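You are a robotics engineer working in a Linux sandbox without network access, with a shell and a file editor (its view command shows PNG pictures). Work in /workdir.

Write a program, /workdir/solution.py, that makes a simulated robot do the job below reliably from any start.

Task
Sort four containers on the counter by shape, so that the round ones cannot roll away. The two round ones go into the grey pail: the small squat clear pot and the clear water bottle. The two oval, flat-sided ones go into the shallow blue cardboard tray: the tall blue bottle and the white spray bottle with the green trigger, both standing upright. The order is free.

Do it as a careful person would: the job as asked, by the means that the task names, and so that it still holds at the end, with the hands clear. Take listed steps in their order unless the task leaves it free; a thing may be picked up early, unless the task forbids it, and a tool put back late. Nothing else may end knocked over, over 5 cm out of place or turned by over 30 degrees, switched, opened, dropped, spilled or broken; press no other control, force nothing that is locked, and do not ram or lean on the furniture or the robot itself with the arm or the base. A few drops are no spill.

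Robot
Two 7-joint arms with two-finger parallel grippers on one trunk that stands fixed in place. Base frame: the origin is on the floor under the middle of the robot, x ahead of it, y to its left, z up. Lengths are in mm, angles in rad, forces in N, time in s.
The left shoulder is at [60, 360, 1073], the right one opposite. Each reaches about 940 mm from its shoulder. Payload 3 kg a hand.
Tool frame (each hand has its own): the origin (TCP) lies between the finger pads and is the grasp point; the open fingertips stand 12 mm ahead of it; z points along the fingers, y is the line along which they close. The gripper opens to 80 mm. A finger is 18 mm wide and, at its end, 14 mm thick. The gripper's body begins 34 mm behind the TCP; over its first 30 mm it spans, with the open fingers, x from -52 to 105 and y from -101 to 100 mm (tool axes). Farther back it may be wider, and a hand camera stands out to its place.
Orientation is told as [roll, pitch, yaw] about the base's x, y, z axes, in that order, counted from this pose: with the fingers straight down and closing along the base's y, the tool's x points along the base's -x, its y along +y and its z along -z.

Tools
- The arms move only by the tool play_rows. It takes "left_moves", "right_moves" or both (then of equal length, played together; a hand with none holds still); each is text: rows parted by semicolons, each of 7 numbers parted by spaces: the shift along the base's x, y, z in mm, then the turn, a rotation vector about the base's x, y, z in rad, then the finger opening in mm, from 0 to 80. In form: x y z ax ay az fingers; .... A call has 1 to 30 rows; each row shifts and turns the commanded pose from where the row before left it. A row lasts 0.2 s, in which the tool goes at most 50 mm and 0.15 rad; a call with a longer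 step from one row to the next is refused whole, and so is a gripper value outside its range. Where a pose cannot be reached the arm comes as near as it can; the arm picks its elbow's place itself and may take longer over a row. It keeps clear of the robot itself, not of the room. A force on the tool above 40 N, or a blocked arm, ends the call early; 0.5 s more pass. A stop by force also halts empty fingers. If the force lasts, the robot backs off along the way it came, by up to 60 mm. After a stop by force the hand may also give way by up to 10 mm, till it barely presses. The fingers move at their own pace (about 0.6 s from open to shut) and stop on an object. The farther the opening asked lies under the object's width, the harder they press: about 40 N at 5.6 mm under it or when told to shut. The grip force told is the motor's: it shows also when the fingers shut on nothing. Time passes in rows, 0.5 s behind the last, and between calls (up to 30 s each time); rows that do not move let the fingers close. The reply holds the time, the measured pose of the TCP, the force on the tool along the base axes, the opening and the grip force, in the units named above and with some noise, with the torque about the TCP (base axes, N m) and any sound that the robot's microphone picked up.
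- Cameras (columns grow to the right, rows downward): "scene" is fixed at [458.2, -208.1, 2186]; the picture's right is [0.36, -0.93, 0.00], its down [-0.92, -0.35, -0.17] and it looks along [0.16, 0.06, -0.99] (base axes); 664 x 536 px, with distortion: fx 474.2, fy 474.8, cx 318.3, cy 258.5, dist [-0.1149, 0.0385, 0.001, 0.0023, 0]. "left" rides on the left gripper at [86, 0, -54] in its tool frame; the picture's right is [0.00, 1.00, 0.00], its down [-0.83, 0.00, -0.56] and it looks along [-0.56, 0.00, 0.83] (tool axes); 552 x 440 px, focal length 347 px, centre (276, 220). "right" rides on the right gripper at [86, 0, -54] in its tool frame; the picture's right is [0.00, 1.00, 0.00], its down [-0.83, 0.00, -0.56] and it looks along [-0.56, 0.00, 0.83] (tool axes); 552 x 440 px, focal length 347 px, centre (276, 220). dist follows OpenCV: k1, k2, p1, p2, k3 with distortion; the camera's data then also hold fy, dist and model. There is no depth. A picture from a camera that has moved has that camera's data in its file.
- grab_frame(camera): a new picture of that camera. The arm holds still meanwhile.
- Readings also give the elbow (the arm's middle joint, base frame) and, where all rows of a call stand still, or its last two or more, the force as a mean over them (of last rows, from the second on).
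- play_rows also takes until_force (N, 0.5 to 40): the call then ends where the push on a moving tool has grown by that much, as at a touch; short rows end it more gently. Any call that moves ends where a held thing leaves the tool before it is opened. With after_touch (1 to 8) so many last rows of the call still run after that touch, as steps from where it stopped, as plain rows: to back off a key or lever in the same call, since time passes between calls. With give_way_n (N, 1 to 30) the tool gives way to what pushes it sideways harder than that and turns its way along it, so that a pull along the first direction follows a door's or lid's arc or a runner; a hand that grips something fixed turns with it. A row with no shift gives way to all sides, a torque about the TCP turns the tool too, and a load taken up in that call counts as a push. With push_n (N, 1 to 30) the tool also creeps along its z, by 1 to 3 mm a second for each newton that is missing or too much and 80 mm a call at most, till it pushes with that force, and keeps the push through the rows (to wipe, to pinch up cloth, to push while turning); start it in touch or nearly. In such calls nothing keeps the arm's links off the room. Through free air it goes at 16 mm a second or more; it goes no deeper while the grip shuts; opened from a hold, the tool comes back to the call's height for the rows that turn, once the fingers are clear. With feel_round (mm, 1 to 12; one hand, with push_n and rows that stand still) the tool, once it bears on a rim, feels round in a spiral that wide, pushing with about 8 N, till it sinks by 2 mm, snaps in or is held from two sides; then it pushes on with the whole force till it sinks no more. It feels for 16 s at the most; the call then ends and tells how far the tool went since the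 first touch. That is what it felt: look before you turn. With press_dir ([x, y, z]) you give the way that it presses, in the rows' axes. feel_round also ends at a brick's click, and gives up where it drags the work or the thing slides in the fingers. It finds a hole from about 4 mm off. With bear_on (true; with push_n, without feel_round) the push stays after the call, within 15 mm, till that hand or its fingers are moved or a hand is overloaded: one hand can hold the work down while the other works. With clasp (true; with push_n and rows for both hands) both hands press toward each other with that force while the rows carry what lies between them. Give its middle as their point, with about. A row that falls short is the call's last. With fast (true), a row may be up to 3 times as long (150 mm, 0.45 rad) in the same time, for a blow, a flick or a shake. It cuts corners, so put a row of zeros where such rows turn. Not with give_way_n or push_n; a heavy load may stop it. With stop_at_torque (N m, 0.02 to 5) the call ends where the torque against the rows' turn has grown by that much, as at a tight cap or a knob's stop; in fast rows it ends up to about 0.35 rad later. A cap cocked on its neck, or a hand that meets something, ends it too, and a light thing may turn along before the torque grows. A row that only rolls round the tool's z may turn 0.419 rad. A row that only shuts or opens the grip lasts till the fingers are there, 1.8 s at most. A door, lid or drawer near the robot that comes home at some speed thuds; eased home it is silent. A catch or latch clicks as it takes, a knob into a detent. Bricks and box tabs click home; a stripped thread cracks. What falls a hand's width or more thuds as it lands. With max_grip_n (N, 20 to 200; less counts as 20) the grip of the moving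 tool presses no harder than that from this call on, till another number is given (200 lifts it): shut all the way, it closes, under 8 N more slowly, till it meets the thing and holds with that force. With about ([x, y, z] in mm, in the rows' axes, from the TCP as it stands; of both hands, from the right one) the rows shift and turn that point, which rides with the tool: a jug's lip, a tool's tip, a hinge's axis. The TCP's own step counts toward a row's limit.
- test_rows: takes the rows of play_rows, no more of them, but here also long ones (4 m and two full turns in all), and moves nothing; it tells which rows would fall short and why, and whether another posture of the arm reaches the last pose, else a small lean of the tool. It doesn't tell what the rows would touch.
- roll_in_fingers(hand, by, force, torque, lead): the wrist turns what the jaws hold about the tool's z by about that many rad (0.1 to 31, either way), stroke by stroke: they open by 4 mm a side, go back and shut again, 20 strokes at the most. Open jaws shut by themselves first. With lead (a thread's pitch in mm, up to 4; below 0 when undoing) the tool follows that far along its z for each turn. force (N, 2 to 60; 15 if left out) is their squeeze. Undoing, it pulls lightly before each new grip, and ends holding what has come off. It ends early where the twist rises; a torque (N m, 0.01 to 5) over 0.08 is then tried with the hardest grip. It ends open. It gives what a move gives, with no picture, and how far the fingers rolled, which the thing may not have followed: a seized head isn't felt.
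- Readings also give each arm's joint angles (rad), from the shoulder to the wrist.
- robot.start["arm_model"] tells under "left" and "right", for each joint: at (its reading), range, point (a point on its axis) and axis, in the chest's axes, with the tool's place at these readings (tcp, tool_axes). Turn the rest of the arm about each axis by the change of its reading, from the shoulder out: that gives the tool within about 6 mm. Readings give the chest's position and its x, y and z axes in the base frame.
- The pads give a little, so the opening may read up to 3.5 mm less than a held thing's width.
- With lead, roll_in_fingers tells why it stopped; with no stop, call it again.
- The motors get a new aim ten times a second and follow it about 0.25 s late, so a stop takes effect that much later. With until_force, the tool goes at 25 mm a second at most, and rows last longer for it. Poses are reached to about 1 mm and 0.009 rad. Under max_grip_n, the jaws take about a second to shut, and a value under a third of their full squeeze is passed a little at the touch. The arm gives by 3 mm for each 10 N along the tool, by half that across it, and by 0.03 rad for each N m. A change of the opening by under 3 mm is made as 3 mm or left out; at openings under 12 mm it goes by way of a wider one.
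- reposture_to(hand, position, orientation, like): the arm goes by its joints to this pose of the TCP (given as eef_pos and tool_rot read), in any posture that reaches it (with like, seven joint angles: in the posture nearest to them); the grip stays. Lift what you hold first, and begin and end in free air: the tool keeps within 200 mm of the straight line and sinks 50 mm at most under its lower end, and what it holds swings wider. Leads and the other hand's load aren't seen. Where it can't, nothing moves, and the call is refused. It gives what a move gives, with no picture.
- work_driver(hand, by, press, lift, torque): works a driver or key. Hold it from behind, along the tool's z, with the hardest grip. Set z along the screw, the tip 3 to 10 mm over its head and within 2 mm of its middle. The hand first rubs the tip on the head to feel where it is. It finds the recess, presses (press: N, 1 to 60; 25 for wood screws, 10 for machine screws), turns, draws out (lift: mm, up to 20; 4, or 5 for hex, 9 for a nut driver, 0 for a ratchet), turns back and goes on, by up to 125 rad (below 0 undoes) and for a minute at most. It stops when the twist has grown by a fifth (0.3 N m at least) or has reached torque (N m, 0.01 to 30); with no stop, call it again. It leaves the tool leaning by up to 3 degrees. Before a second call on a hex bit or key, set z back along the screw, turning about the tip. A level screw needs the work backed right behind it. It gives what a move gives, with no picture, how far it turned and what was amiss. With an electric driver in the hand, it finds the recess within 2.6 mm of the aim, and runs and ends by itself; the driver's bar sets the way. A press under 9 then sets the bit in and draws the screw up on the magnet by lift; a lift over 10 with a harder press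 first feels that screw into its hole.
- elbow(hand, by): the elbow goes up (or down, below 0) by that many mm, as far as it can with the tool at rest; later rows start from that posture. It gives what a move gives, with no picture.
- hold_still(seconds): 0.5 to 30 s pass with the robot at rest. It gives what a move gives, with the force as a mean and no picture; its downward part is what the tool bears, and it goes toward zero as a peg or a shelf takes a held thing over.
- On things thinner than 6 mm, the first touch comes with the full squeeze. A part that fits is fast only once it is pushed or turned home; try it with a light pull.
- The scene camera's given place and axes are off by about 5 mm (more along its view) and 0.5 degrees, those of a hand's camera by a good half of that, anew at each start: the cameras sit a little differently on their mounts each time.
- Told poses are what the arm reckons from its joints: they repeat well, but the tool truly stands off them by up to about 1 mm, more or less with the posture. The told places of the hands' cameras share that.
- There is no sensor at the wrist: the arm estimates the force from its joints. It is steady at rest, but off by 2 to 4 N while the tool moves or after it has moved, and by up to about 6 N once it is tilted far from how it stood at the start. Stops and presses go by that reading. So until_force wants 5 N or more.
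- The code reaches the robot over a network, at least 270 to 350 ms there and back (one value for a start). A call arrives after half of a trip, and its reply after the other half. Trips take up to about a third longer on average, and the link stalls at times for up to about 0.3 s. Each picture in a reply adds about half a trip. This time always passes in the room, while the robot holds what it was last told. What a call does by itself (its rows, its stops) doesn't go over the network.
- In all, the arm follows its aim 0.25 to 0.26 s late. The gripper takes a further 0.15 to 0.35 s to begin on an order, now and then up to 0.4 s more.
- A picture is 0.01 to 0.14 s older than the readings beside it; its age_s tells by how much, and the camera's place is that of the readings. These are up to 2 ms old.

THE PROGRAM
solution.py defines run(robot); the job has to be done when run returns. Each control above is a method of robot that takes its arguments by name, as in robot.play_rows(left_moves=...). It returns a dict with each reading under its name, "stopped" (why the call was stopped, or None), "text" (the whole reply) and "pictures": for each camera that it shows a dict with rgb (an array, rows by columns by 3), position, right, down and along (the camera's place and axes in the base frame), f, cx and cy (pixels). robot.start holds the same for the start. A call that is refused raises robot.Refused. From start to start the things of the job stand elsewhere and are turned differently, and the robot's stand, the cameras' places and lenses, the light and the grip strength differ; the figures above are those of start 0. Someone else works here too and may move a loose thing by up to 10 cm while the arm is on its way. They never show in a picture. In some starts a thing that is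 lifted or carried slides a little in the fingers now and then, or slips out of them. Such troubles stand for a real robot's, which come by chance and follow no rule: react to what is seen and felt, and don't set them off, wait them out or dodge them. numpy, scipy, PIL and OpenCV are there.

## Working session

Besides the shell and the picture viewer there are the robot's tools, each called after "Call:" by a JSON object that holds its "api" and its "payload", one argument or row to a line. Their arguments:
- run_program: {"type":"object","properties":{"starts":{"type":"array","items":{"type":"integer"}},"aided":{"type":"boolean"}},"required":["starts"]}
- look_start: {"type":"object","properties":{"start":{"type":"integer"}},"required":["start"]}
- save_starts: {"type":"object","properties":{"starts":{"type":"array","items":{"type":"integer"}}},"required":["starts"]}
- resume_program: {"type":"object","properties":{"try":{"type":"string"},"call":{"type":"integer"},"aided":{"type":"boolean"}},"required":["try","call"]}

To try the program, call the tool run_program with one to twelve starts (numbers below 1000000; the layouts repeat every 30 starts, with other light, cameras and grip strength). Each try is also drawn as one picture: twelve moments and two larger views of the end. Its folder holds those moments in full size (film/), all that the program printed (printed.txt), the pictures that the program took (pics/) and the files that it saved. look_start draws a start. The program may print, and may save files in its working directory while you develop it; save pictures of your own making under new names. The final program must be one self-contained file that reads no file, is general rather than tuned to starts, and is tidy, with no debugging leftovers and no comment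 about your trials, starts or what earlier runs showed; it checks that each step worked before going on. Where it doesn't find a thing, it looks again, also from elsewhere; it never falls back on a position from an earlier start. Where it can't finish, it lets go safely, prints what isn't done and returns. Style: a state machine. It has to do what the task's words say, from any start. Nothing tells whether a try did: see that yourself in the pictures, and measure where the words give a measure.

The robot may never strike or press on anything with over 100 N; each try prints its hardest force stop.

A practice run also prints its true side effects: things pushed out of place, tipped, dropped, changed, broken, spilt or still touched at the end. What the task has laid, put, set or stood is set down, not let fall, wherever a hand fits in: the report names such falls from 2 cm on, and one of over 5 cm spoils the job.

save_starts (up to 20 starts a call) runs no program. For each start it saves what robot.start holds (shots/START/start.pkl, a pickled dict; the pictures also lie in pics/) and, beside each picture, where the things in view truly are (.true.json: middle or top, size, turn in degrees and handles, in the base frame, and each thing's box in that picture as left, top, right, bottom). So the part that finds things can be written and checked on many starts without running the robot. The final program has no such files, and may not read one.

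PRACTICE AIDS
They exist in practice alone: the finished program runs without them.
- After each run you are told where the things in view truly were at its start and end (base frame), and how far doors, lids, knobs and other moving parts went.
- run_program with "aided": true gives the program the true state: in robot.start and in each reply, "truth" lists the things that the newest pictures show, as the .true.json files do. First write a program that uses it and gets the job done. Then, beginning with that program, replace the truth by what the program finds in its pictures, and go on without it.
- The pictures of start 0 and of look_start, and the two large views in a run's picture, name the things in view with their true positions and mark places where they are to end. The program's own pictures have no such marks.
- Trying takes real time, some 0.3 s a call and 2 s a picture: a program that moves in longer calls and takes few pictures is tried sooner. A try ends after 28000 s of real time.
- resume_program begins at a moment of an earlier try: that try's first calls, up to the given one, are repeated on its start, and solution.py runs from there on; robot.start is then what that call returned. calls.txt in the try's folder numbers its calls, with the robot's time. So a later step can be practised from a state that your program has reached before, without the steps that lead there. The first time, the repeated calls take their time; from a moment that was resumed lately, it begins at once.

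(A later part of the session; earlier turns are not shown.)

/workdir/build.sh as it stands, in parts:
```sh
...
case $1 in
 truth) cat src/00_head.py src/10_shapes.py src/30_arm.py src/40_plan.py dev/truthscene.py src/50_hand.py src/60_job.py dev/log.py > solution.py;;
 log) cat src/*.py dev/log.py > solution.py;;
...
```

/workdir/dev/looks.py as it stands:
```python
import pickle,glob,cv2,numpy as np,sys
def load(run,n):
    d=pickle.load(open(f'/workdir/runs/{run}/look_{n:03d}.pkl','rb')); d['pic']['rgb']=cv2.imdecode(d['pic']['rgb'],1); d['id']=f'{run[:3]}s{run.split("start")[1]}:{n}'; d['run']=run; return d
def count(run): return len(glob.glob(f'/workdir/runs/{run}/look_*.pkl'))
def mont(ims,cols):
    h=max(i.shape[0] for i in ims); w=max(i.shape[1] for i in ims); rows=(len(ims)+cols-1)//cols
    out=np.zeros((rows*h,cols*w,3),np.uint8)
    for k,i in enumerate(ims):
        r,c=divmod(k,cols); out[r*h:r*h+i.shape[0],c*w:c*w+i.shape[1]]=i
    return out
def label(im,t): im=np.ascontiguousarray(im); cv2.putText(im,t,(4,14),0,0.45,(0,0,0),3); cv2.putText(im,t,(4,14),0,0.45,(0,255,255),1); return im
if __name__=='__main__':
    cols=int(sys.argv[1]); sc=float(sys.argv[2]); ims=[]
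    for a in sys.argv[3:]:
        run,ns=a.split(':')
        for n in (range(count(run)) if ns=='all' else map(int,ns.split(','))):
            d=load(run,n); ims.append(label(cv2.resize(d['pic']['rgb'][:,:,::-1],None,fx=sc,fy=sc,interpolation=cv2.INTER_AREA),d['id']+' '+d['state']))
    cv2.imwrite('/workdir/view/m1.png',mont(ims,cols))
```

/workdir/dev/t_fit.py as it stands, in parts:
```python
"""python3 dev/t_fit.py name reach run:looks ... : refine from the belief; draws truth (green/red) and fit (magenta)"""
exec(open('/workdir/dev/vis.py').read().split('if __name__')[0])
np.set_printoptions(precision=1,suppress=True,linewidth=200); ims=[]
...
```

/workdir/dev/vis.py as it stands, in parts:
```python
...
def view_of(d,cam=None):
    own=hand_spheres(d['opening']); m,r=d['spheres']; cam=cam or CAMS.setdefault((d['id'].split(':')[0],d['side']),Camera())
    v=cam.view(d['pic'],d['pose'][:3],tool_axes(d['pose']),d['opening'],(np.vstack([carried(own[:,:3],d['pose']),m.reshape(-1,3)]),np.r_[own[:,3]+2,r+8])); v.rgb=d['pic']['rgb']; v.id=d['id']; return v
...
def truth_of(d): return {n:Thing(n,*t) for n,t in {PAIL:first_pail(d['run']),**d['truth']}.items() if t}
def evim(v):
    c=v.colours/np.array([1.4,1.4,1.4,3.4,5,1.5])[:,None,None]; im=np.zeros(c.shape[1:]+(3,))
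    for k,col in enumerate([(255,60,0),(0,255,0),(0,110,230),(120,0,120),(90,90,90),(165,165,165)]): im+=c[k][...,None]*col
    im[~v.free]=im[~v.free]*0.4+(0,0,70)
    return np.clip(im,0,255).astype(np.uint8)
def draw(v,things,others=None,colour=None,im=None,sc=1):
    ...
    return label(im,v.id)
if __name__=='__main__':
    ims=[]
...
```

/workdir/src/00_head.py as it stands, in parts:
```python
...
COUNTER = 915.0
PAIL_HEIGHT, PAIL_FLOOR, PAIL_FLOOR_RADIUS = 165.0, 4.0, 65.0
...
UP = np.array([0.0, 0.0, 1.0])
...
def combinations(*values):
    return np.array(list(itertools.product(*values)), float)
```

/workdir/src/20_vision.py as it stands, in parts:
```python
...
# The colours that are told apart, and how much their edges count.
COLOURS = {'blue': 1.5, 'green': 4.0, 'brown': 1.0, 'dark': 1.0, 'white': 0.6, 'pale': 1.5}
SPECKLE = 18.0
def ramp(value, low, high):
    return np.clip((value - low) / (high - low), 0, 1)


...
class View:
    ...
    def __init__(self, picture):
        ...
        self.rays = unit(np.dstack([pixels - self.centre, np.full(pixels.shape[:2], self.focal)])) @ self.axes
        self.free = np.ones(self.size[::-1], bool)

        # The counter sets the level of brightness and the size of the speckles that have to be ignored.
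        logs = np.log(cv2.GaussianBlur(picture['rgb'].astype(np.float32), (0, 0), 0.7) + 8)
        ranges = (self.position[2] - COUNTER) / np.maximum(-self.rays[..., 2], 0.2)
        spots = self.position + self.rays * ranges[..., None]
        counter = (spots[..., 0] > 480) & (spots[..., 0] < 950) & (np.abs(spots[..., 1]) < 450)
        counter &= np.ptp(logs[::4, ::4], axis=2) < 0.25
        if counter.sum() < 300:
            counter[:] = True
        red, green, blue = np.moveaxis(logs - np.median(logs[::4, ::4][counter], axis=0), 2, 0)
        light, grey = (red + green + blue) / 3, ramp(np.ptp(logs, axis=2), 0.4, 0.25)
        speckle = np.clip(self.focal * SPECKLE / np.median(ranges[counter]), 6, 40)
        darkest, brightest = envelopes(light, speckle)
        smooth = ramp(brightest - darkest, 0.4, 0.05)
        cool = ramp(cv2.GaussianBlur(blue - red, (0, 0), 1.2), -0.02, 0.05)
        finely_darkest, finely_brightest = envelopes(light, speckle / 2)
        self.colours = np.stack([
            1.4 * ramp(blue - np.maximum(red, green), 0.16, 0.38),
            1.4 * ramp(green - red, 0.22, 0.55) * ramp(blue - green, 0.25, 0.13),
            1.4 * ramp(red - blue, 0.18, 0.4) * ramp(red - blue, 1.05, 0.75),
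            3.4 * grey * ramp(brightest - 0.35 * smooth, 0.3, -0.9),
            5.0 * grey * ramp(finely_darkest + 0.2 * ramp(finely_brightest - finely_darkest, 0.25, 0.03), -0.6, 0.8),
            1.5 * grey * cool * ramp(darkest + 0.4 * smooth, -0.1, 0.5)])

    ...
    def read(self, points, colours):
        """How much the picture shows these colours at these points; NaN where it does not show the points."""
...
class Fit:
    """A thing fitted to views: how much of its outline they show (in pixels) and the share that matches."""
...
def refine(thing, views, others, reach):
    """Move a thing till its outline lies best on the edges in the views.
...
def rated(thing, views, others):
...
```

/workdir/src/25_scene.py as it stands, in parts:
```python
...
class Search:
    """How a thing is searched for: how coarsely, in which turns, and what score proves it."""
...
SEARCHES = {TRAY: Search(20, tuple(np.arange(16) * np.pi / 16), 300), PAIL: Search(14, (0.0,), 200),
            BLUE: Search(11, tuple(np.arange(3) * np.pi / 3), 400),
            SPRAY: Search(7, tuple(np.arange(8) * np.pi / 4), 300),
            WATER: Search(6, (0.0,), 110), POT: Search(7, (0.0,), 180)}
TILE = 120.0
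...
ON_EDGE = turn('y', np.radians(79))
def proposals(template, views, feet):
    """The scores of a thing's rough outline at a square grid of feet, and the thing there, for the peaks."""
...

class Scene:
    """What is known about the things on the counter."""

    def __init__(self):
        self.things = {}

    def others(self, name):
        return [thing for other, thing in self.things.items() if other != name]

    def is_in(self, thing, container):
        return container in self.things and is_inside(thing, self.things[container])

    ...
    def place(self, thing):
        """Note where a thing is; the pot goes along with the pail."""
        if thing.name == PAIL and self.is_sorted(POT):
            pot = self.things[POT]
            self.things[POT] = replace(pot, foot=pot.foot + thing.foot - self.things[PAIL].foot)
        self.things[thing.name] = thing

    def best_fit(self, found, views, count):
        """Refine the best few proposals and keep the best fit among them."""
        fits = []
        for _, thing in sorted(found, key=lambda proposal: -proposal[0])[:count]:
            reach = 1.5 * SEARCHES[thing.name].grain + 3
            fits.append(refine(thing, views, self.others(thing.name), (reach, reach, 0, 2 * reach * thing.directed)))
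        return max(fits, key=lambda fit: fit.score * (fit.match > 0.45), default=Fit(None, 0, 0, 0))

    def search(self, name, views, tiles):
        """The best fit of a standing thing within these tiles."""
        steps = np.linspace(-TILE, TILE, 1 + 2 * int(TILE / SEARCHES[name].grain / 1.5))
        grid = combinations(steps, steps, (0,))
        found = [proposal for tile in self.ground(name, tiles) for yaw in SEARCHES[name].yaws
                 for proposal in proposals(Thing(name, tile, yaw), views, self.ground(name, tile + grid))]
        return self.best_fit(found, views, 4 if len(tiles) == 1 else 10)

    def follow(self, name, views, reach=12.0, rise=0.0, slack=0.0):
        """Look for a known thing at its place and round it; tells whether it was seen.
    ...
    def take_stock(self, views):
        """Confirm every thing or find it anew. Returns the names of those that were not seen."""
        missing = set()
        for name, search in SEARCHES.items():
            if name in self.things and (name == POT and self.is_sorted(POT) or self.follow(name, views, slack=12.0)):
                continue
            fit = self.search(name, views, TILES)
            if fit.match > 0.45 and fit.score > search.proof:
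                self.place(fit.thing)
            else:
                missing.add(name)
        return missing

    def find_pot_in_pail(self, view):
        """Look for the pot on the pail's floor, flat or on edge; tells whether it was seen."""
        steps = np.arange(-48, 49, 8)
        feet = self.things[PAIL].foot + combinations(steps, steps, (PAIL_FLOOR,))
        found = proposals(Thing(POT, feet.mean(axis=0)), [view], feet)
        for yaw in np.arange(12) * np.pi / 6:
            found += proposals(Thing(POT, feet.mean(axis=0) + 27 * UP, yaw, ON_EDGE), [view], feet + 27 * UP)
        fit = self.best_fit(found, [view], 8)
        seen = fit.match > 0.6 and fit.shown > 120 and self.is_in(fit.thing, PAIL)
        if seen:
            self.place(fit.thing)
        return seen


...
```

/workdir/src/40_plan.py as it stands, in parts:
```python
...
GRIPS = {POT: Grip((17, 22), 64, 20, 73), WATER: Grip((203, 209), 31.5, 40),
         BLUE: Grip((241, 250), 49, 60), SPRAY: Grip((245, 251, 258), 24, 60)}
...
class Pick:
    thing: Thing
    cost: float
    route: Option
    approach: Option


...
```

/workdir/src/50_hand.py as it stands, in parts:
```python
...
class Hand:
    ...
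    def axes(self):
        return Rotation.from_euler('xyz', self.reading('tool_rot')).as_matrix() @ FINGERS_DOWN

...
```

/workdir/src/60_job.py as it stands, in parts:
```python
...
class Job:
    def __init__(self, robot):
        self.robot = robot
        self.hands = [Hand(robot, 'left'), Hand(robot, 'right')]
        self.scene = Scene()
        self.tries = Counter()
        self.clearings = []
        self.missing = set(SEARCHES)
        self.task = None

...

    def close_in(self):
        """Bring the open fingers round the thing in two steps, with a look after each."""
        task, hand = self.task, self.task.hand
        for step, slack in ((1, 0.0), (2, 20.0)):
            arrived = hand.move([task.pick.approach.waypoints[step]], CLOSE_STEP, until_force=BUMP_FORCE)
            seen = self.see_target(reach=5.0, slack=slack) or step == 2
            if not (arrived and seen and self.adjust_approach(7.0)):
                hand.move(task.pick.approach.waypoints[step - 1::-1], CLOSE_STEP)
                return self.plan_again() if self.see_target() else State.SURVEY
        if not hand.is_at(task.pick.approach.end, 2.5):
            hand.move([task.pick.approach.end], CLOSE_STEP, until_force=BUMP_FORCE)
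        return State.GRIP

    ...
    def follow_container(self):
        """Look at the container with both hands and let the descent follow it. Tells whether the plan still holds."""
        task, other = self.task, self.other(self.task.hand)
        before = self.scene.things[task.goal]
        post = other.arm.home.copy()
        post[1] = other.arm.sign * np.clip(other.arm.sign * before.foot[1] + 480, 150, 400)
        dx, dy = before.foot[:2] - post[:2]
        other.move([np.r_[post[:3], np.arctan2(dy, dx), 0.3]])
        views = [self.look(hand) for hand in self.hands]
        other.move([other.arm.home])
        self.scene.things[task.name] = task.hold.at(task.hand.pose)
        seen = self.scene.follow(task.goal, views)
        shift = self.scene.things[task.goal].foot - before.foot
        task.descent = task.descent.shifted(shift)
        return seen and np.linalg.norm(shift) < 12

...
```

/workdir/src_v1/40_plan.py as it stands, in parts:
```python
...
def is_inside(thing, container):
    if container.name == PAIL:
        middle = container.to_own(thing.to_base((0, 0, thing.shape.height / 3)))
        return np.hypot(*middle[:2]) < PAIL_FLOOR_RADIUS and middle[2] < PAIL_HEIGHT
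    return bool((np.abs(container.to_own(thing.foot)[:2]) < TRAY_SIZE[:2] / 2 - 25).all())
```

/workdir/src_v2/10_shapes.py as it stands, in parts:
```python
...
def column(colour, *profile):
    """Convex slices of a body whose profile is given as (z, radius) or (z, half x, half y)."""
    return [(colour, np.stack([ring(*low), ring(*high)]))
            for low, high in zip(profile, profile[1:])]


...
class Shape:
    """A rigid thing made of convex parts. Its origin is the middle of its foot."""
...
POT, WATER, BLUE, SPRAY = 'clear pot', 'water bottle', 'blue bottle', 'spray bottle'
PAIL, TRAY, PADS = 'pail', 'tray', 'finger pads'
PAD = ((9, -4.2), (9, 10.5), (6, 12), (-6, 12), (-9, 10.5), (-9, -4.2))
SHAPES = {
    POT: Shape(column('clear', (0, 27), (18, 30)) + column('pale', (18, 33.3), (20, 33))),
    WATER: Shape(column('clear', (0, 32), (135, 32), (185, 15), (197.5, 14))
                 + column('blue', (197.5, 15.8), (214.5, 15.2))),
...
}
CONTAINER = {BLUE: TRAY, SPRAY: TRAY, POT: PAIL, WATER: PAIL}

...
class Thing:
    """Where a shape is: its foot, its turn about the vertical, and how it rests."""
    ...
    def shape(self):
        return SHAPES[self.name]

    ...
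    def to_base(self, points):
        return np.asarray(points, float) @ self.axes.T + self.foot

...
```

View /workdir/view/m1.png

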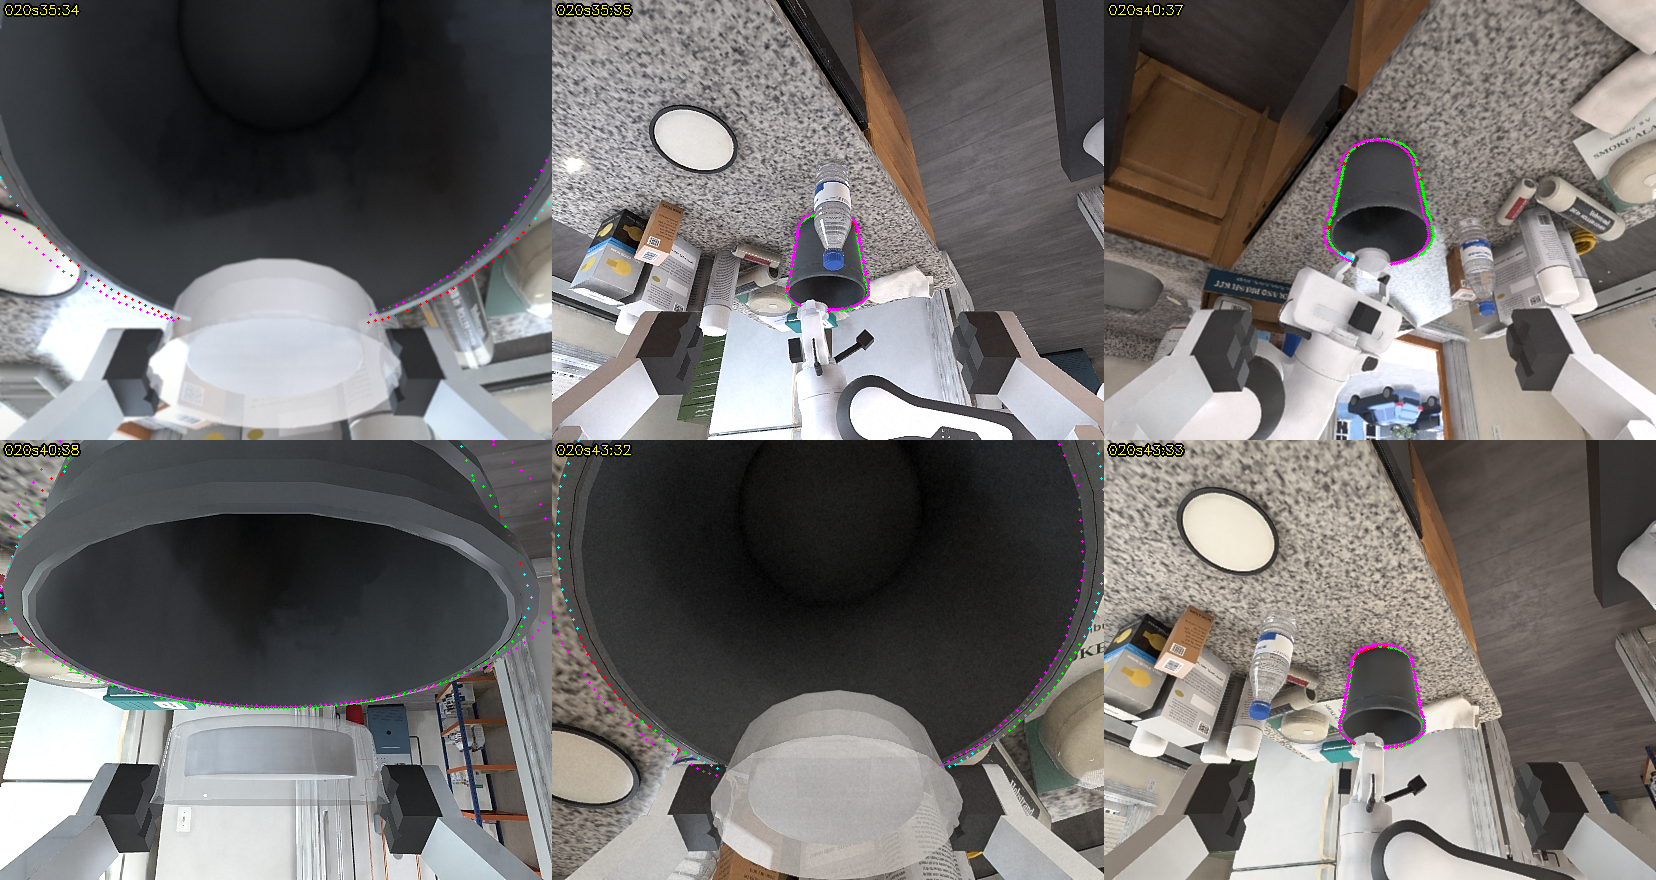

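```bash
cd /workdir; cat > dev/t_eval.py <<'E'
"""python3 dev/t_eval.py kinds prefix... : every recorded look from its recorded belief; error statistics per kind"""
exec(open('/workdir/dev/vis.py').read().split('if __name__')[0])
from multiprocessing import Pool
from collections import defaultdict
KINDS=sys.argv[1].split(',')
def mid(t): return t.to_base((0,0,t.shape.height/2))
def one(run):
    res=[]; n=0; N=count(run); L=[load(run,i) for i in range(N)]
    for d in L[:8]: view_of(d)
    want=lambda k:KINDS==['all'] or any(k.startswith(x) for x in KINDS)
    while n<N:
        d=L[n]; st=d['state']; nm=d['name']; G=[d]; n+=1
        while n<N and L[n]['state']==st and (st=='survey' or st=='carry' and L[n]['side']!=d['side'] and len(G)==1 and d['side']=='left' and L[n]['call']==d['call']+1): G.append(L[n]); n+=1
        T=truth_of(G[-1]); S=Scene(); S.things={k:Thing(k,*t) for k,t in d['belief'].items()}; tag=f"{run}:{d['id'].split(':')[1]}"
        def err(k):
            if k==POT and not T[k].upright: return np.linalg.norm((mid(S.things[k])-G[-1]['raw'][k]['centre'])[:2])
            return np.linalg.norm((S.things[k].foot-T[k].foot)[:2])
        if st=='survey':
            kind='first' if not S.things else 'survey'
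            if not want(kind): continue
            m=S.take_stock([view_of(x) for x in G[:4 if kind=='first' else 2]])
            for k in SEARCHES: res.append((kind+' '+k[:2],999 if k in m else err(k),tag))
        elif st in('approach','close_in'):
            h=d['pose'][2]-COUNTER-GRIPS[nm].heights[-1]; kind=('hover ' if h>55 else 'near ' if h>12 else 'grasp ')+nm[:2]
            if not want(kind): continue
            if np.linalg.norm(S.things[nm].foot-T[nm].foot)>20: kind='moved '+kind
            ok=S.follow(nm,[view_of(d)],reach=12 if h>55 else 5); res.append((kind,err(nm) if ok else 999,tag))
        elif st=='carry' and len(G)==2:
            k=CONTAINER[nm]; kind='watch '+nm[:2]
            if not want(kind): continue
            S.things[nm]=T[nm]; ok=S.follow(k,[view_of(x) for x in G]); res.append((kind,err(k) if ok else 999,tag))
        elif st=='verify':
            pail=nm==POT and is_inside(T[POT],T[PAIL]); kind='verify '+nm[:2]+('' if T[nm].upright else ' edge')
            if not want(kind): continue
            S.things[PAIL]=replace(T[PAIL],foot=T[PAIL].foot+(2,-2,0))
            ok=S.find_pot_in_pail(view_of(d)) if pail else S.follow(nm,[view_of(d)],rise=20*(nm==WATER)); res.append((kind,err(nm)+100*(S.things[nm].upright!=T[nm].upright) if ok else 999,tag))
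    return res
exec(open('/workdir/src/40_plan.py').read())
runs=[r.split('/')[-1] for p in sys.argv[2:] for r in sorted(glob.glob(f'/workdir/runs/{p}_start*'))]
R=defaultdict(list)
with Pool(2) as P:
    for res in P.map(one,runs,1):
        for k,e,t in res: R[k].append((e,t))
for k in sorted(R):
    v=sorted(R[k],reverse=True); e=np.array([x[0] for x in v]); print(f'{k:18s} n{len(e):3d} med {np.median(e):4.1f} p90 {np.percentile(e,90):5.1f} |',' '.join(f"{x:.0f}@{t.replace('_start','s')}" for x,t in v[:4]))
E
export OMP_NUM_THREADS=1 OPENBLAS_NUM_THREADS=1; time python3 dev/t_eval.py all 016 017 019 020
```

```text
first bl           n 29 med  1.7 p90   3.1 | 4@019s3:0 4@020s42:0 3@020s45:0 3@020s38:0
first cl           n 29 med  2.2 p90 202.9 | 999@016s4:0 999@016s2:0 999@016s10:0 4@020s32:0
first pa           n 29 med  2.1 p90   3.6 | 5@016s10:0 4@020s39:0 4@017s18:0 3@017s12:0
first sp           n 29 med  2.5 p90   6.6 | 999@019s1:0 7@016s10:0 7@020s32:0 7@016s4:0
first tr           n 29 med  7.1 p90  10.5 | 12@016s2:0 11@017s14:0 11@016s6:0 11@020s42:0
first wa           n 29 med  1.8 p90   3.6 | 999@016s4:0 4@016s10:0 4@017s18:0 3@020s39:0
grasp bl           n 32 med  1.8 p90   2.7 | 5@017s14:11 4@016s6:10 3@019s3:6 3@016s6:17
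grasp cl           n 29 med  1.6 p90   6.1 | 999@020s40:36 999@016s2:30 7@019s4:37 6@020s39:34
grasp sp           n 34 med  1.1 p90   2.5 | 4@020s43:18 3@020s42:25 3@020s40:18 3@017s15:18
grasp wa           n 30 med  1.5 p90   6.1 | 10@017s17:43 9@016s6:54 7@020s36:39 6@017s19:43
hover bl           n 32 med  0.9 p90   1.7 | 2@017s15:4 2@020s32:4 2@020s42:11 2@016s6:8
hover cl           n 36 med  0.9 p90   1.4 | 3@020s42:45 3@020s40:29 2@020s40:34 1@016s4:35
hover sp           n 34 med  1.4 p90   2.4 | 4@020s32:16 4@017s18:18 3@017s17:17 2@020s42:23
hover wa           n 30 med  0.8 p90   1.7 | 3@020s39:40 2@017s16:41 2@017s17:41 2@019s3:42
moved hover cl     n  3 med  1.1 p90 799.4 | 999@020s40:31 1@020s39:31 1@020s45:31
moved near cl      n  5 med 999.0 p90 999.0 | 999@020s45:30 999@020s40:30 999@020s39:30 999@016s4:34
near bl            n 32 med  1.1 p90   2.1 | 3@019s3:5 3@019s4:5 2@016s6:16 2@020s38:5
near cl            n 29 med  0.8 p90   1.4 | 5@020s40:35 2@020s42:46 2@020s32:30 1@016s2:29
near sp            n 34 med  1.4 p90   2.9 | 7@020s35:5 3@017s15:17 3@017s19:5 3@020s45:17
near wa            n 30 med  1.1 p90   2.3 | 17@016s10:43 3@017s13:42 2@020s39:41 2@020s40:44
survey bl          n127 med  0.5 p90   1.8 | 3@019s3:27 2@020s32:47 2@020s32:35 2@020s32:27
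survey cl          n127 med  1.1 p90   9.8 | 999@020s40:32 999@017s12:32 999@016s10:27 35@020s40:54
survey pa          n127 med  0.9 p90   4.5 | 9@020s37:48 8@020s43:48 8@019s3:40 7@020s40:41
survey sp          n127 med  0.5 p90   2.6 | 999@016s4:58 999@016s4:46 999@016s4:31 7@020s32:14
survey tr          n127 med  4.9 p90   9.1 | 13@020s45:14 10@020s32:14 10@020s45:50 10@020s45:38
survey wa          n127 med  0.8 p90   2.3 | 3@020s39:38 3@020s39:27 3@020s39:14 3@020s44:47
verify bl          n 31 med  1.2 p90   1.9 | 3@016s10:13 3@017s15:13 2@020s32:13 2@020s39:13
verify cl          n 26 med  1.5 p90  62.1 | 999@020s42:50 125@020s40:40 122@020s40:39 2@020s39:37
verify cl edge     n  5 med  6.8 p90  16.9 | 17@019s1:36 16@016s4:45 7@017s15:46 6@016s10:39
verify sp          n 31 med  1.4 p90   2.6 | 999@016s2:25 4@017s15:33 3@017s15:20 3@016s10:26
verify wa          n 30 med  2.1 p90   2.9 | 4@017s14:56 3@017s17:50 3@016s4:57 3@017s15:58
watch bl           n 30 med  7.8 p90  10.2 | 12@020s45:11 11@020s32:11 10@017s18:13 10@017s14:16
watch cl           n 29 med  6.5 p90   7.6 | 8@020s35:34 8@020s40:37 8@020s43:32 8@019s3:37
watch sp           n 29 med  6.7 p90  11.0 | 15@019s0:31 12@017s18:26 11@017s13:24 11@020s45:24
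watch wa           n 29 med  2.4 p90   6.6 | 10@017s18:50 7@016s6:59 7@019s3:50 7@017s19:49
real	5m14.084s
user	9m49.698s
sys	0m15.817s
```

```bash
cd /workdir; export OMP_NUM_THREADS=1 OPENBLAS_NUM_THREADS=1; python3 - <<'E'
p='src/20_vision.py'; s=open(p).read()
old=s[s.index("        counter &= np.ptp(logs[::4"):s.index("        light, grey = ")]
new='''        samples = logs[::4, ::4]
        counter &= np.ptp(samples, axis=2) < 0.25
        if counter.sum() < 300:
            counter[:] = True
        counter &= samples[..., 1] > np.percentile(samples[counter, 1], 92) - 1.0
        red, green, blue = np.moveaxis(logs - np.median(samples[counter], axis=0), 2, 0)
'''
s=s.replace(old,new); open(p,'w').write(s)
E
python3 dev/t_eval.py "watch cl,watch wa,verify cl" 016 017 019 020; EV=1 COLS=4 python3 dev/t_fit.py pa 12 020_start35:34,35 020_start43:32,33
```

```text
verify cl          n 26 med  1.3 p90   2.3 | 125@020s40:39 125@020s40:40 2@020s39:37 2@017s18:40
verify cl edge     n  5 med  7.9 p90  16.2 | 16@019s1:36 16@016s4:45 8@017s15:46 7@019s4:40
watch cl           n 29 med  1.3 p90   6.8 | 8@020s35:34 8@017s14:41 7@020s41:32 7@019s3:37
watch wa           n 29 med  2.2 p90   6.1 | 9@017s18:50 7@016s6:59 6@020s39:48 6@017s17:48
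020_start35:34,35 ['34', '35'] err [-7.7  2.4  0. ] match 0.72 shown 564
020_start35:34,35 ['34'] err [-8.   2.4  0. ] match 0.95 shown 336
020_start35:34,35 ['35'] err [ 0.1 -3.7  0. ] match 0.86 shown 226
020_start43:32,33 ['32', '33'] err [ 0.4 -0.3  0. ] match 0.87 shown 556
020_start43:32,33 ['32'] err [-4.4  2.8  0. ] match 1.00 shown 312
020_start43:32,33 ['33'] err [-2.  -8.2  0. ] match 0.91 shown 276
```

View /workdir/view/m1.png

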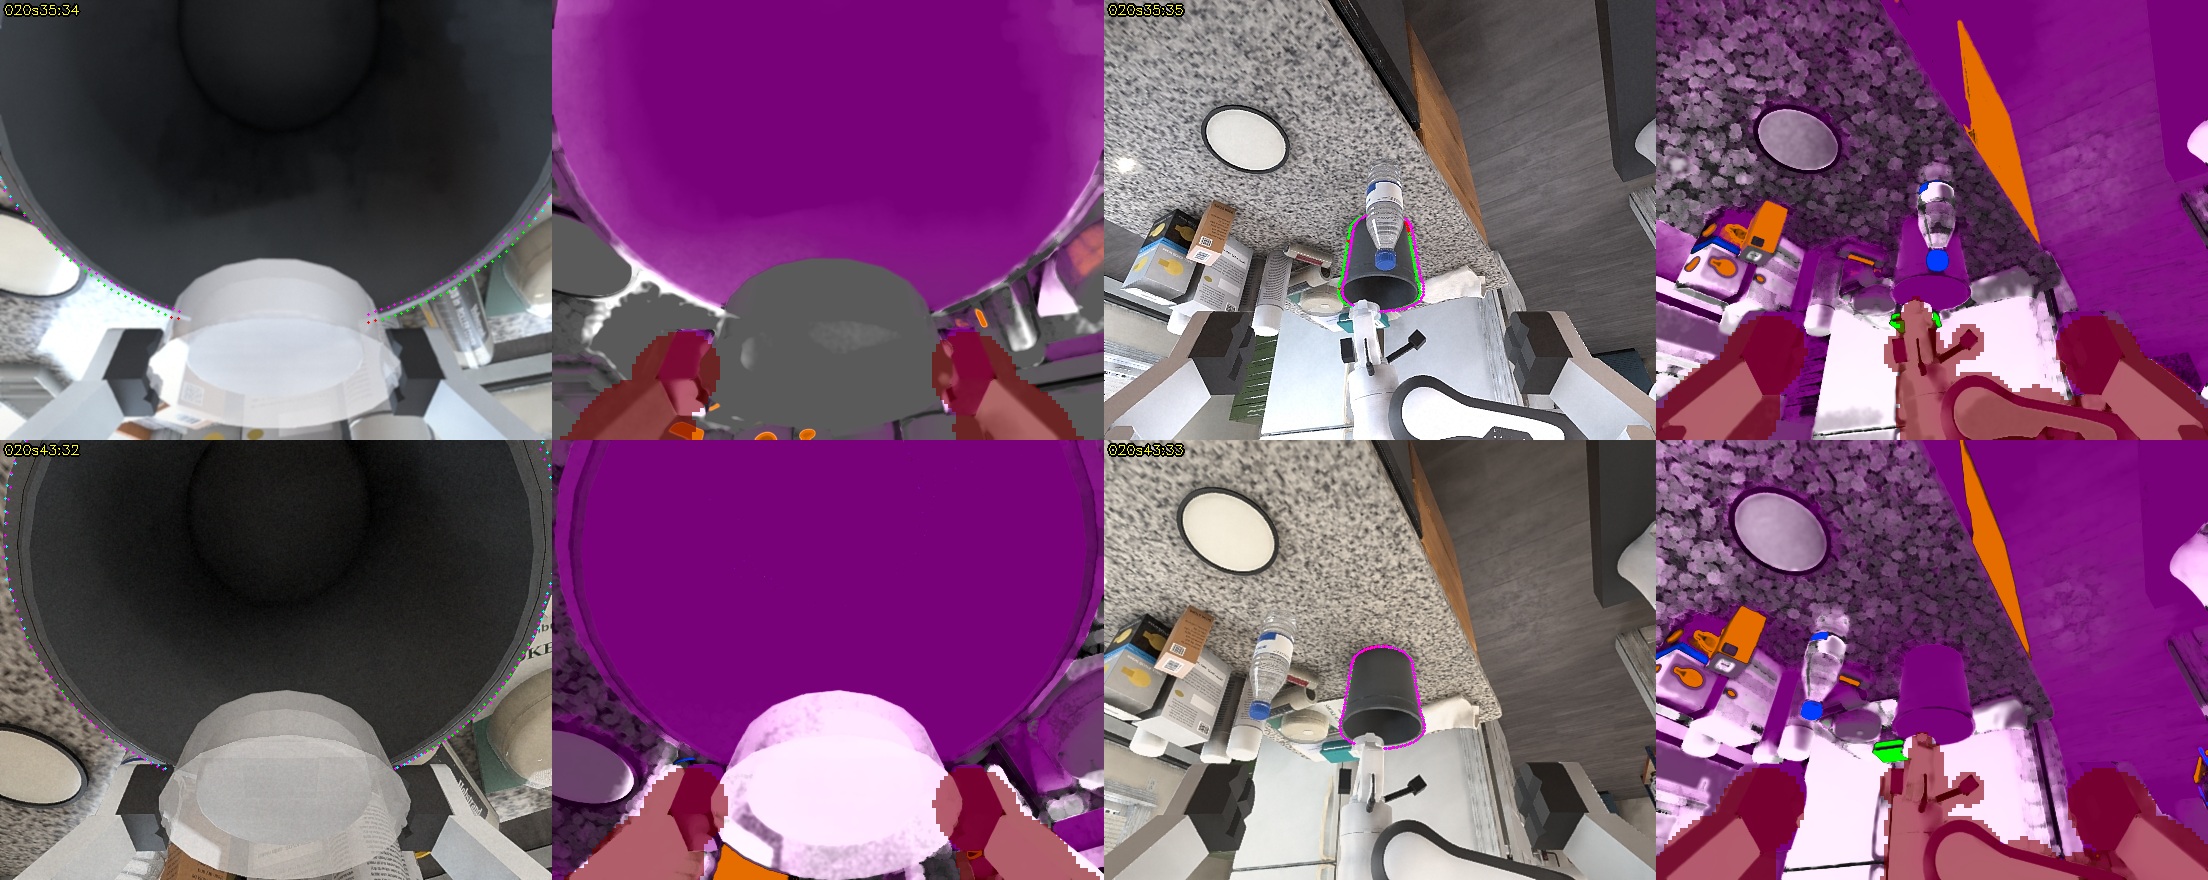

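```bash
cd /workdir; cat > dev/t_pot.py <<'E'
exec(open('/workdir/dev/vis.py').read().split('if __name__')[0])
np.set_printoptions(precision=0,suppress=True,linewidth=200); ims=[]
for a in sys.argv[1:]:
    run,n=a.split(':'); [view_of(load(run,i)) for i in range(6)]; d=load(run,int(n)); v=view_of(d); T=truth_of(d); S=Scene(); S.things={k:Thing(k,*t) for k,t in d['belief'].items()}; S.things[PAIL]=T[PAIL]
    ok=S.find_pot_in_pail(v); p=S.things[POT]; f=rated(p,[v],[T[PAIL]])
    print(a,ok,'fit mid',p.to_base((0,0,10))-T[PAIL].foot,'upright',p.upright,'yaw',round(np.degrees(p.yaw)),'match %.2f score %.0f'%(f.match,f.score),'| true',np.array(d['raw'][POT]['centre'])-T[PAIL].foot,d['raw'][POT]['tilt'],'pitch %.2f'%d['pose'][4])
    im=draw(v,[p],[T[PAIL]]); ev=evim(v); q=(T[PAIL].foot+(0,0,20)-v.position)@v.axes.T; c=np.clip((q[:2]/q[2]*v.focal+v.centre).astype(int),110,v.size-110)
    ims+=[label(cv2.resize(x[c[1]-110:c[1]+110,c[0]-110:c[0]+110],None,fx=1.6,fy=1.6),a) for x in (im,ev)]
cv2.imwrite('/workdir/view/m1.png',mont(ims,4))
E
python3 dev/t_pot.py 020_start40:39 020_start42:50 019_start1:36 016_start4:45 017_start15:46 019_start4:40
```

```text
020_start40:39 True fit mid [  4. -27.  33.] upright False yaw 205 match 0.72 score 55 | true [ -8. -28.  14.] 0 pitch -0.15
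020_start42:50 True fit mid [ 5. 23. 14.] upright True yaw 0 match 0.99 score 201 | true [ 4. 22. 14.] 0 pitch -0.15
019_start1:36 True fit mid [30. -3. 33.] upright False yaw 252 match 0.72 score 78 | true [ 24. -18.  35.] 79 pitch -0.15
016_start4:45 True fit mid [33. -1. 33.] upright False yaw 240 match 0.80 score 96 | true [ 26. -14.  35.] 79 pitch -0.14
017_start15:46 True fit mid [ 27. -20.  33.] upright False yaw 104 match 0.86 score 113 | true [ 29. -13.  35.] 79 pitch -0.15
019_start4:40 True fit mid [34. -6. 33.] upright False yaw 222 match 0.82 score 105 | true [ 30. -11.  35.] 79 pitch -0.14
```

View /workdir/view/m1.png

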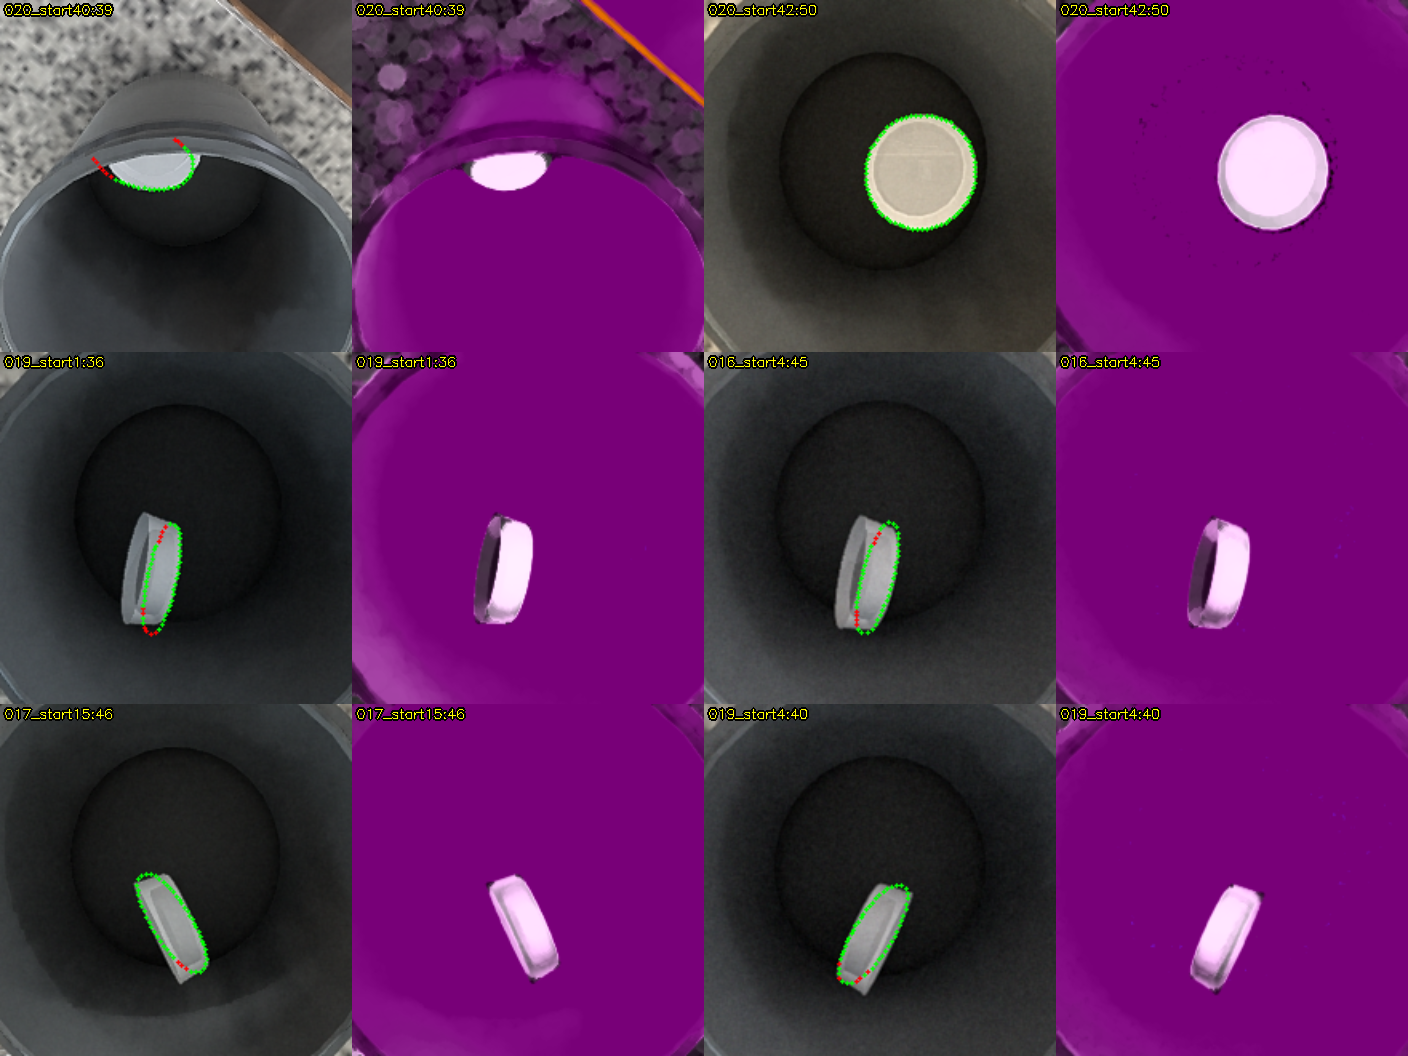

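```bash
cd /workdir; export OMP_NUM_THREADS=1 OPENBLAS_NUM_THREADS=1; sed -i "s/POT: Shape(column('clear', (0, 27), (18, 30))/POT: Shape(column('white', (0, 27), (18, 30))/" src/10_shapes.py; python3 dev/t_pot.py 020_start40:39 020_start42:50 019_start1:36 016_start4:45 017_start15:46 019_start4:40; python3 dev/t_eval.py "verify cl,hover cl,near cl,grasp cl,first" 017 019 020
```

```text
020_start40:39 True fit mid [  1. -36.  33.] upright False yaw 17 match 0.66 score 47 | true [ -8. -28.  14.] 0 pitch -0.15
020_start42:50 True fit mid [ 5. 23. 14.] upright True yaw 0 match 0.99 score 201 | true [ 4. 22. 14.] 0 pitch -0.15
019_start1:36 False fit mid [ 23. -15.  14.] upright True yaw -6 match 0.19 score -49 | true [ 24. -18.  35.] 79 pitch -0.15
016_start4:45 True fit mid [33. -1. 33.] upright False yaw 240 match 0.66 score 83 | true [ 26. -14.  35.] 79 pitch -0.14
017_start15:46 True fit mid [ 28. -21.  33.] upright False yaw 104 match 0.74 score 106 | true [ 29. -13.  35.] 79 pitch -0.15
019_start4:40 True fit mid [35. -7. 33.] upright False yaw 222 match 0.69 score 93 | true [ 30. -11.  35.] 79 pitch -0.14
first bl           n 25 med  1.7 p90   2.9 | 4@019s3:0 4@020s42:0 3@020s38:0 3@020s45:0
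first cl           n 25 med  2.1 p90   3.4 | 4@020s32:0 4@020s38:0 3@017s18:0 3@017s15:0
first pa           n 25 med  1.6 p90   3.1 | 4@017s18:0 4@020s39:0 3@017s12:0 3@017s14:0
first sp           n 25 med  2.5 p90   4.6 | 999@019s1:0 7@020s32:0 5@020s45:0 4@020s38:0
first tr           n 25 med  7.0 p90  10.2 | 11@017s14:0 11@020s42:0 10@020s45:0 10@017s15:0
first wa           n 25 med  1.8 p90   2.8 | 4@017s18:0 3@020s40:0 3@020s39:0 3@020s45:0
grasp cl           n 25 med  1.1 p90   5.6 | 999@020s40:36 6@020s39:34 6@019s0:38 5@017s16:30
hover cl           n 30 med  0.7 p90   1.6 | 2@020s42:45 2@020s40:29 2@020s40:34 2@020s36:29
moved hover cl     n  3 med  1.3 p90 799.5 | 999@020s40:31 1@020s39:31 1@020s45:31
moved near cl      n  4 med 999.0 p90 999.0 | 999@020s45:30 999@020s40:30 999@020s39:30 1@019s3:30
near cl            n 25 med  0.8 p90   1.6 | 8@020s40:35 2@020s42:46 2@020s32:30 2@017s16:29
verify cl          n 24 med  1.2 p90   2.2 | 124@020s40:40 105@020s40:39 2@017s18:40 2@020s39:37
verify cl edge     n  3 med  8.0 p90 800.8 | 999@019s1:36 8@017s15:46 6@019s4:40
```

```bash
cd /workdir; export OMP_NUM_THREADS=1 OPENBLAS_NUM_THREADS=1; python3 - <<'E'
p='src/10_shapes.py'; s=open(p).read()
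s=s.replace("POT: Shape(column('white', (0, 27), (18, 30)) + column('pale', (18, 33.3), (20, 33))),",
"""POT: Shape(column('clear', (0, 27), (18, 30)) + column('pale', (18, 33.3), (20, 33))),
    POT_IN_PAIL: Shape(column('lit', (0, 27), (18, 30)) + column('lit', (18, 33.3), (20, 33))),""")
s=s.replace("PAIL, TRAY, PADS = 'pail', 'tray', 'finger pads'","PAIL, TRAY, PADS, POT_IN_PAIL = 'pail', 'tray', 'finger pads', 'pot against the dark pail'")
open(p,'w').write(s)
p='src/20_vision.py'; s=open(p).read()
s=s.replace("'pale': 1.5}","'pale': 1.5, 'lit': 1.0}")
s=s.replace("""ramp(darkest + 0.4 * smooth, -0.1, 0.5)])""","""ramp(darkest + 0.4 * smooth, -0.1, 0.5),
            1.5 * light])""")
open(p,'w').write(s)
p='src/25_scene.py'; s=open(p).read()
s=s.replace("WATER: Search(6, (0.0,), 110), POT: Search(7, (0.0,), 180)}","WATER: Search(6, (0.0,), 110), POT: Search(7, (0.0,), 180),\n            POT_IN_PAIL: Search(7, tuple(np.arange(12) * np.pi / 6), 50)}")
old=s[s.index("    def best_fit"):s.index("    def search")]
s=s.replace(old,'')
s=s.replace('''class Scene:''','''def best_fit(found, views, others, count):
    """Refine the best few proposals and keep the best fit among them."""
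    fits = []
    for _, thing in sorted(found, key=lambda proposal: -proposal[0])[:count]:
        reach = 1.5 * SEARCHES[thing.name].grain + 3
        fits.append(refine(thing, views, others, (reach, reach, 0, 2 * reach * thing.directed)))
    return max(fits, key=lambda fit: fit.score * (fit.match > 0.45), default=Fit(None, 0, 0, 0))


class Scene:''')
s=s.replace("return self.best_fit(found, views, 4 if","return best_fit(found, views, self.others(name), 4 if")
s=s.replace("        for name, search in SEARCHES.items():\n","        for name in THINGS:\n").replace("fit.score > search.proof:\n                self.place","fit.score > SEARCHES[name].proof:\n                self.place")
old=s[s.index("        steps = np.arange(-48"):s.index("        return seen")]
s=s.replace(old,'''        search, steps = SEARCHES[POT_IN_PAIL], np.arange(-48, 49, 8)
        feet = self.things[PAIL].foot + combinations(steps, steps, (PAIL_FLOOR,))
        flat = Thing(POT_IN_PAIL, feet.mean(axis=0))
        found = proposals(flat, [view], feet)
        for yaw in search.yaws:
            found += proposals(Thing(POT_IN_PAIL, flat.foot + 27 * UP, yaw, ON_EDGE), [view], feet + 27 * UP)
        fit = best_fit(found, [view], self.others(POT), 10)
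        seen = fit.match > 0.6 and fit.score > search.proof and self.is_in(fit.thing, PAIL)
        if seen:
            self.place(replace(fit.thing, name=POT))
''')
open(p,'w').write(s)
p='src/10_shapes.py'; s=open(p).read()
s=s.replace("CONTAINER = {BLUE","THINGS = (TRAY, PAIL, BLUE, SPRAY, WATER, POT)\nCONTAINER = {BLUE")
open(p,'w').write(s)
p='src/60_job.py'; s=open(p).read()
s=s.replace("set(SEARCHES)","set(THINGS)")
s=s.replace("self.scene.follow(task.goal, views)","self.scene.follow(task.goal, views, slack=15.0)")
open(p,'w').write(s)
E
sed -i 's/for k in SEARCHES/for k in THINGS/' dev/t_eval.py; sed -i 's/c=v.colours\/np/c=v.colours[:6]\/np/' dev/vis.py; sed -i 's/p=S.things\[POT\];/p=replace(S.things[POT],name=POT_IN_PAIL);/' dev/t_pot.py
python3 dev/t_pot.py 020_start40:39 020_start42:50 019_start1:36 016_start4:45 017_start15:46 019_start4:40 016_start10:39 020_start40:40;  python3 dev/t_eval.py "verify cl" 016 017 019 020
```

```text
020_start40:39 False fit mid [ -9. -35.  14.] upright True yaw 0 match 0.46 score 10 | true [ -8. -28.  14.] 0 pitch -0.15
020_start42:50 True fit mid [ 5. 23. 14.] upright True yaw 0 match 1.00 score 135 | true [ 4. 22. 14.] 0 pitch -0.15
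019_start1:36 True fit mid [ 23. -17.  33.] upright False yaw 254 match 1.00 score 109 | true [ 24. -18.  35.] 79 pitch -0.15
016_start4:45 True fit mid [ 25. -14.  33.] upright False yaw 242 match 0.98 score 111 | true [ 26. -14.  35.] 79 pitch -0.14
017_start15:46 True fit mid [ 25. -14.  33.] upright False yaw 273 match 0.89 score 91 | true [ 29. -13.  35.] 79 pitch -0.15
019_start4:40 True fit mid [ 29. -11.  33.] upright False yaw 54 match 1.00 score 109 | true [ 30. -11.  35.] 79 pitch -0.14
016_start10:39 True fit mid [-11.  26.  33.] upright False yaw 346 match 0.86 score 81 | true [-10.  28.  35.] 79 pitch -0.15
020_start40:40 True fit mid [ -5. -22.  33.] upright False yaw 55 match 0.73 score 64 | true [ -8. -28.  14.] 0 pitch -0.15
verify cl          n 26 med  1.4 p90   2.3 | 999@020s40:39 110@020s40:40 2@020s39:37 2@017s18:40
verify cl edge     n  5 med  1.1 p90   3.9 | 5@016s10:39 2@017s15:46 1@019s1:36 1@019s4:40
```

```bash
cd /workdir; export OMP_NUM_THREADS=1 OPENBLAS_NUM_THREADS=1; COLS=4 EV=1 python3 dev/t_fit.py cl 5 020_start40:34 020_start40:35 020_start40:36 020_start39:34
```

```text
020_start40:34 ['34'] err [-1.3  0.7  0. ] match 0.88 shown 545
020_start40:35 ['35'] err [-0.2 -5.4  0. ] match 0.63 shown 664
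020_start40:36 ['36'] err [-0.7 -6.9  0. ] match 0.10 shown 685
020_start39:34 ['34'] err [-5.8  2.7  0. ] match 0.84 shown 516
```

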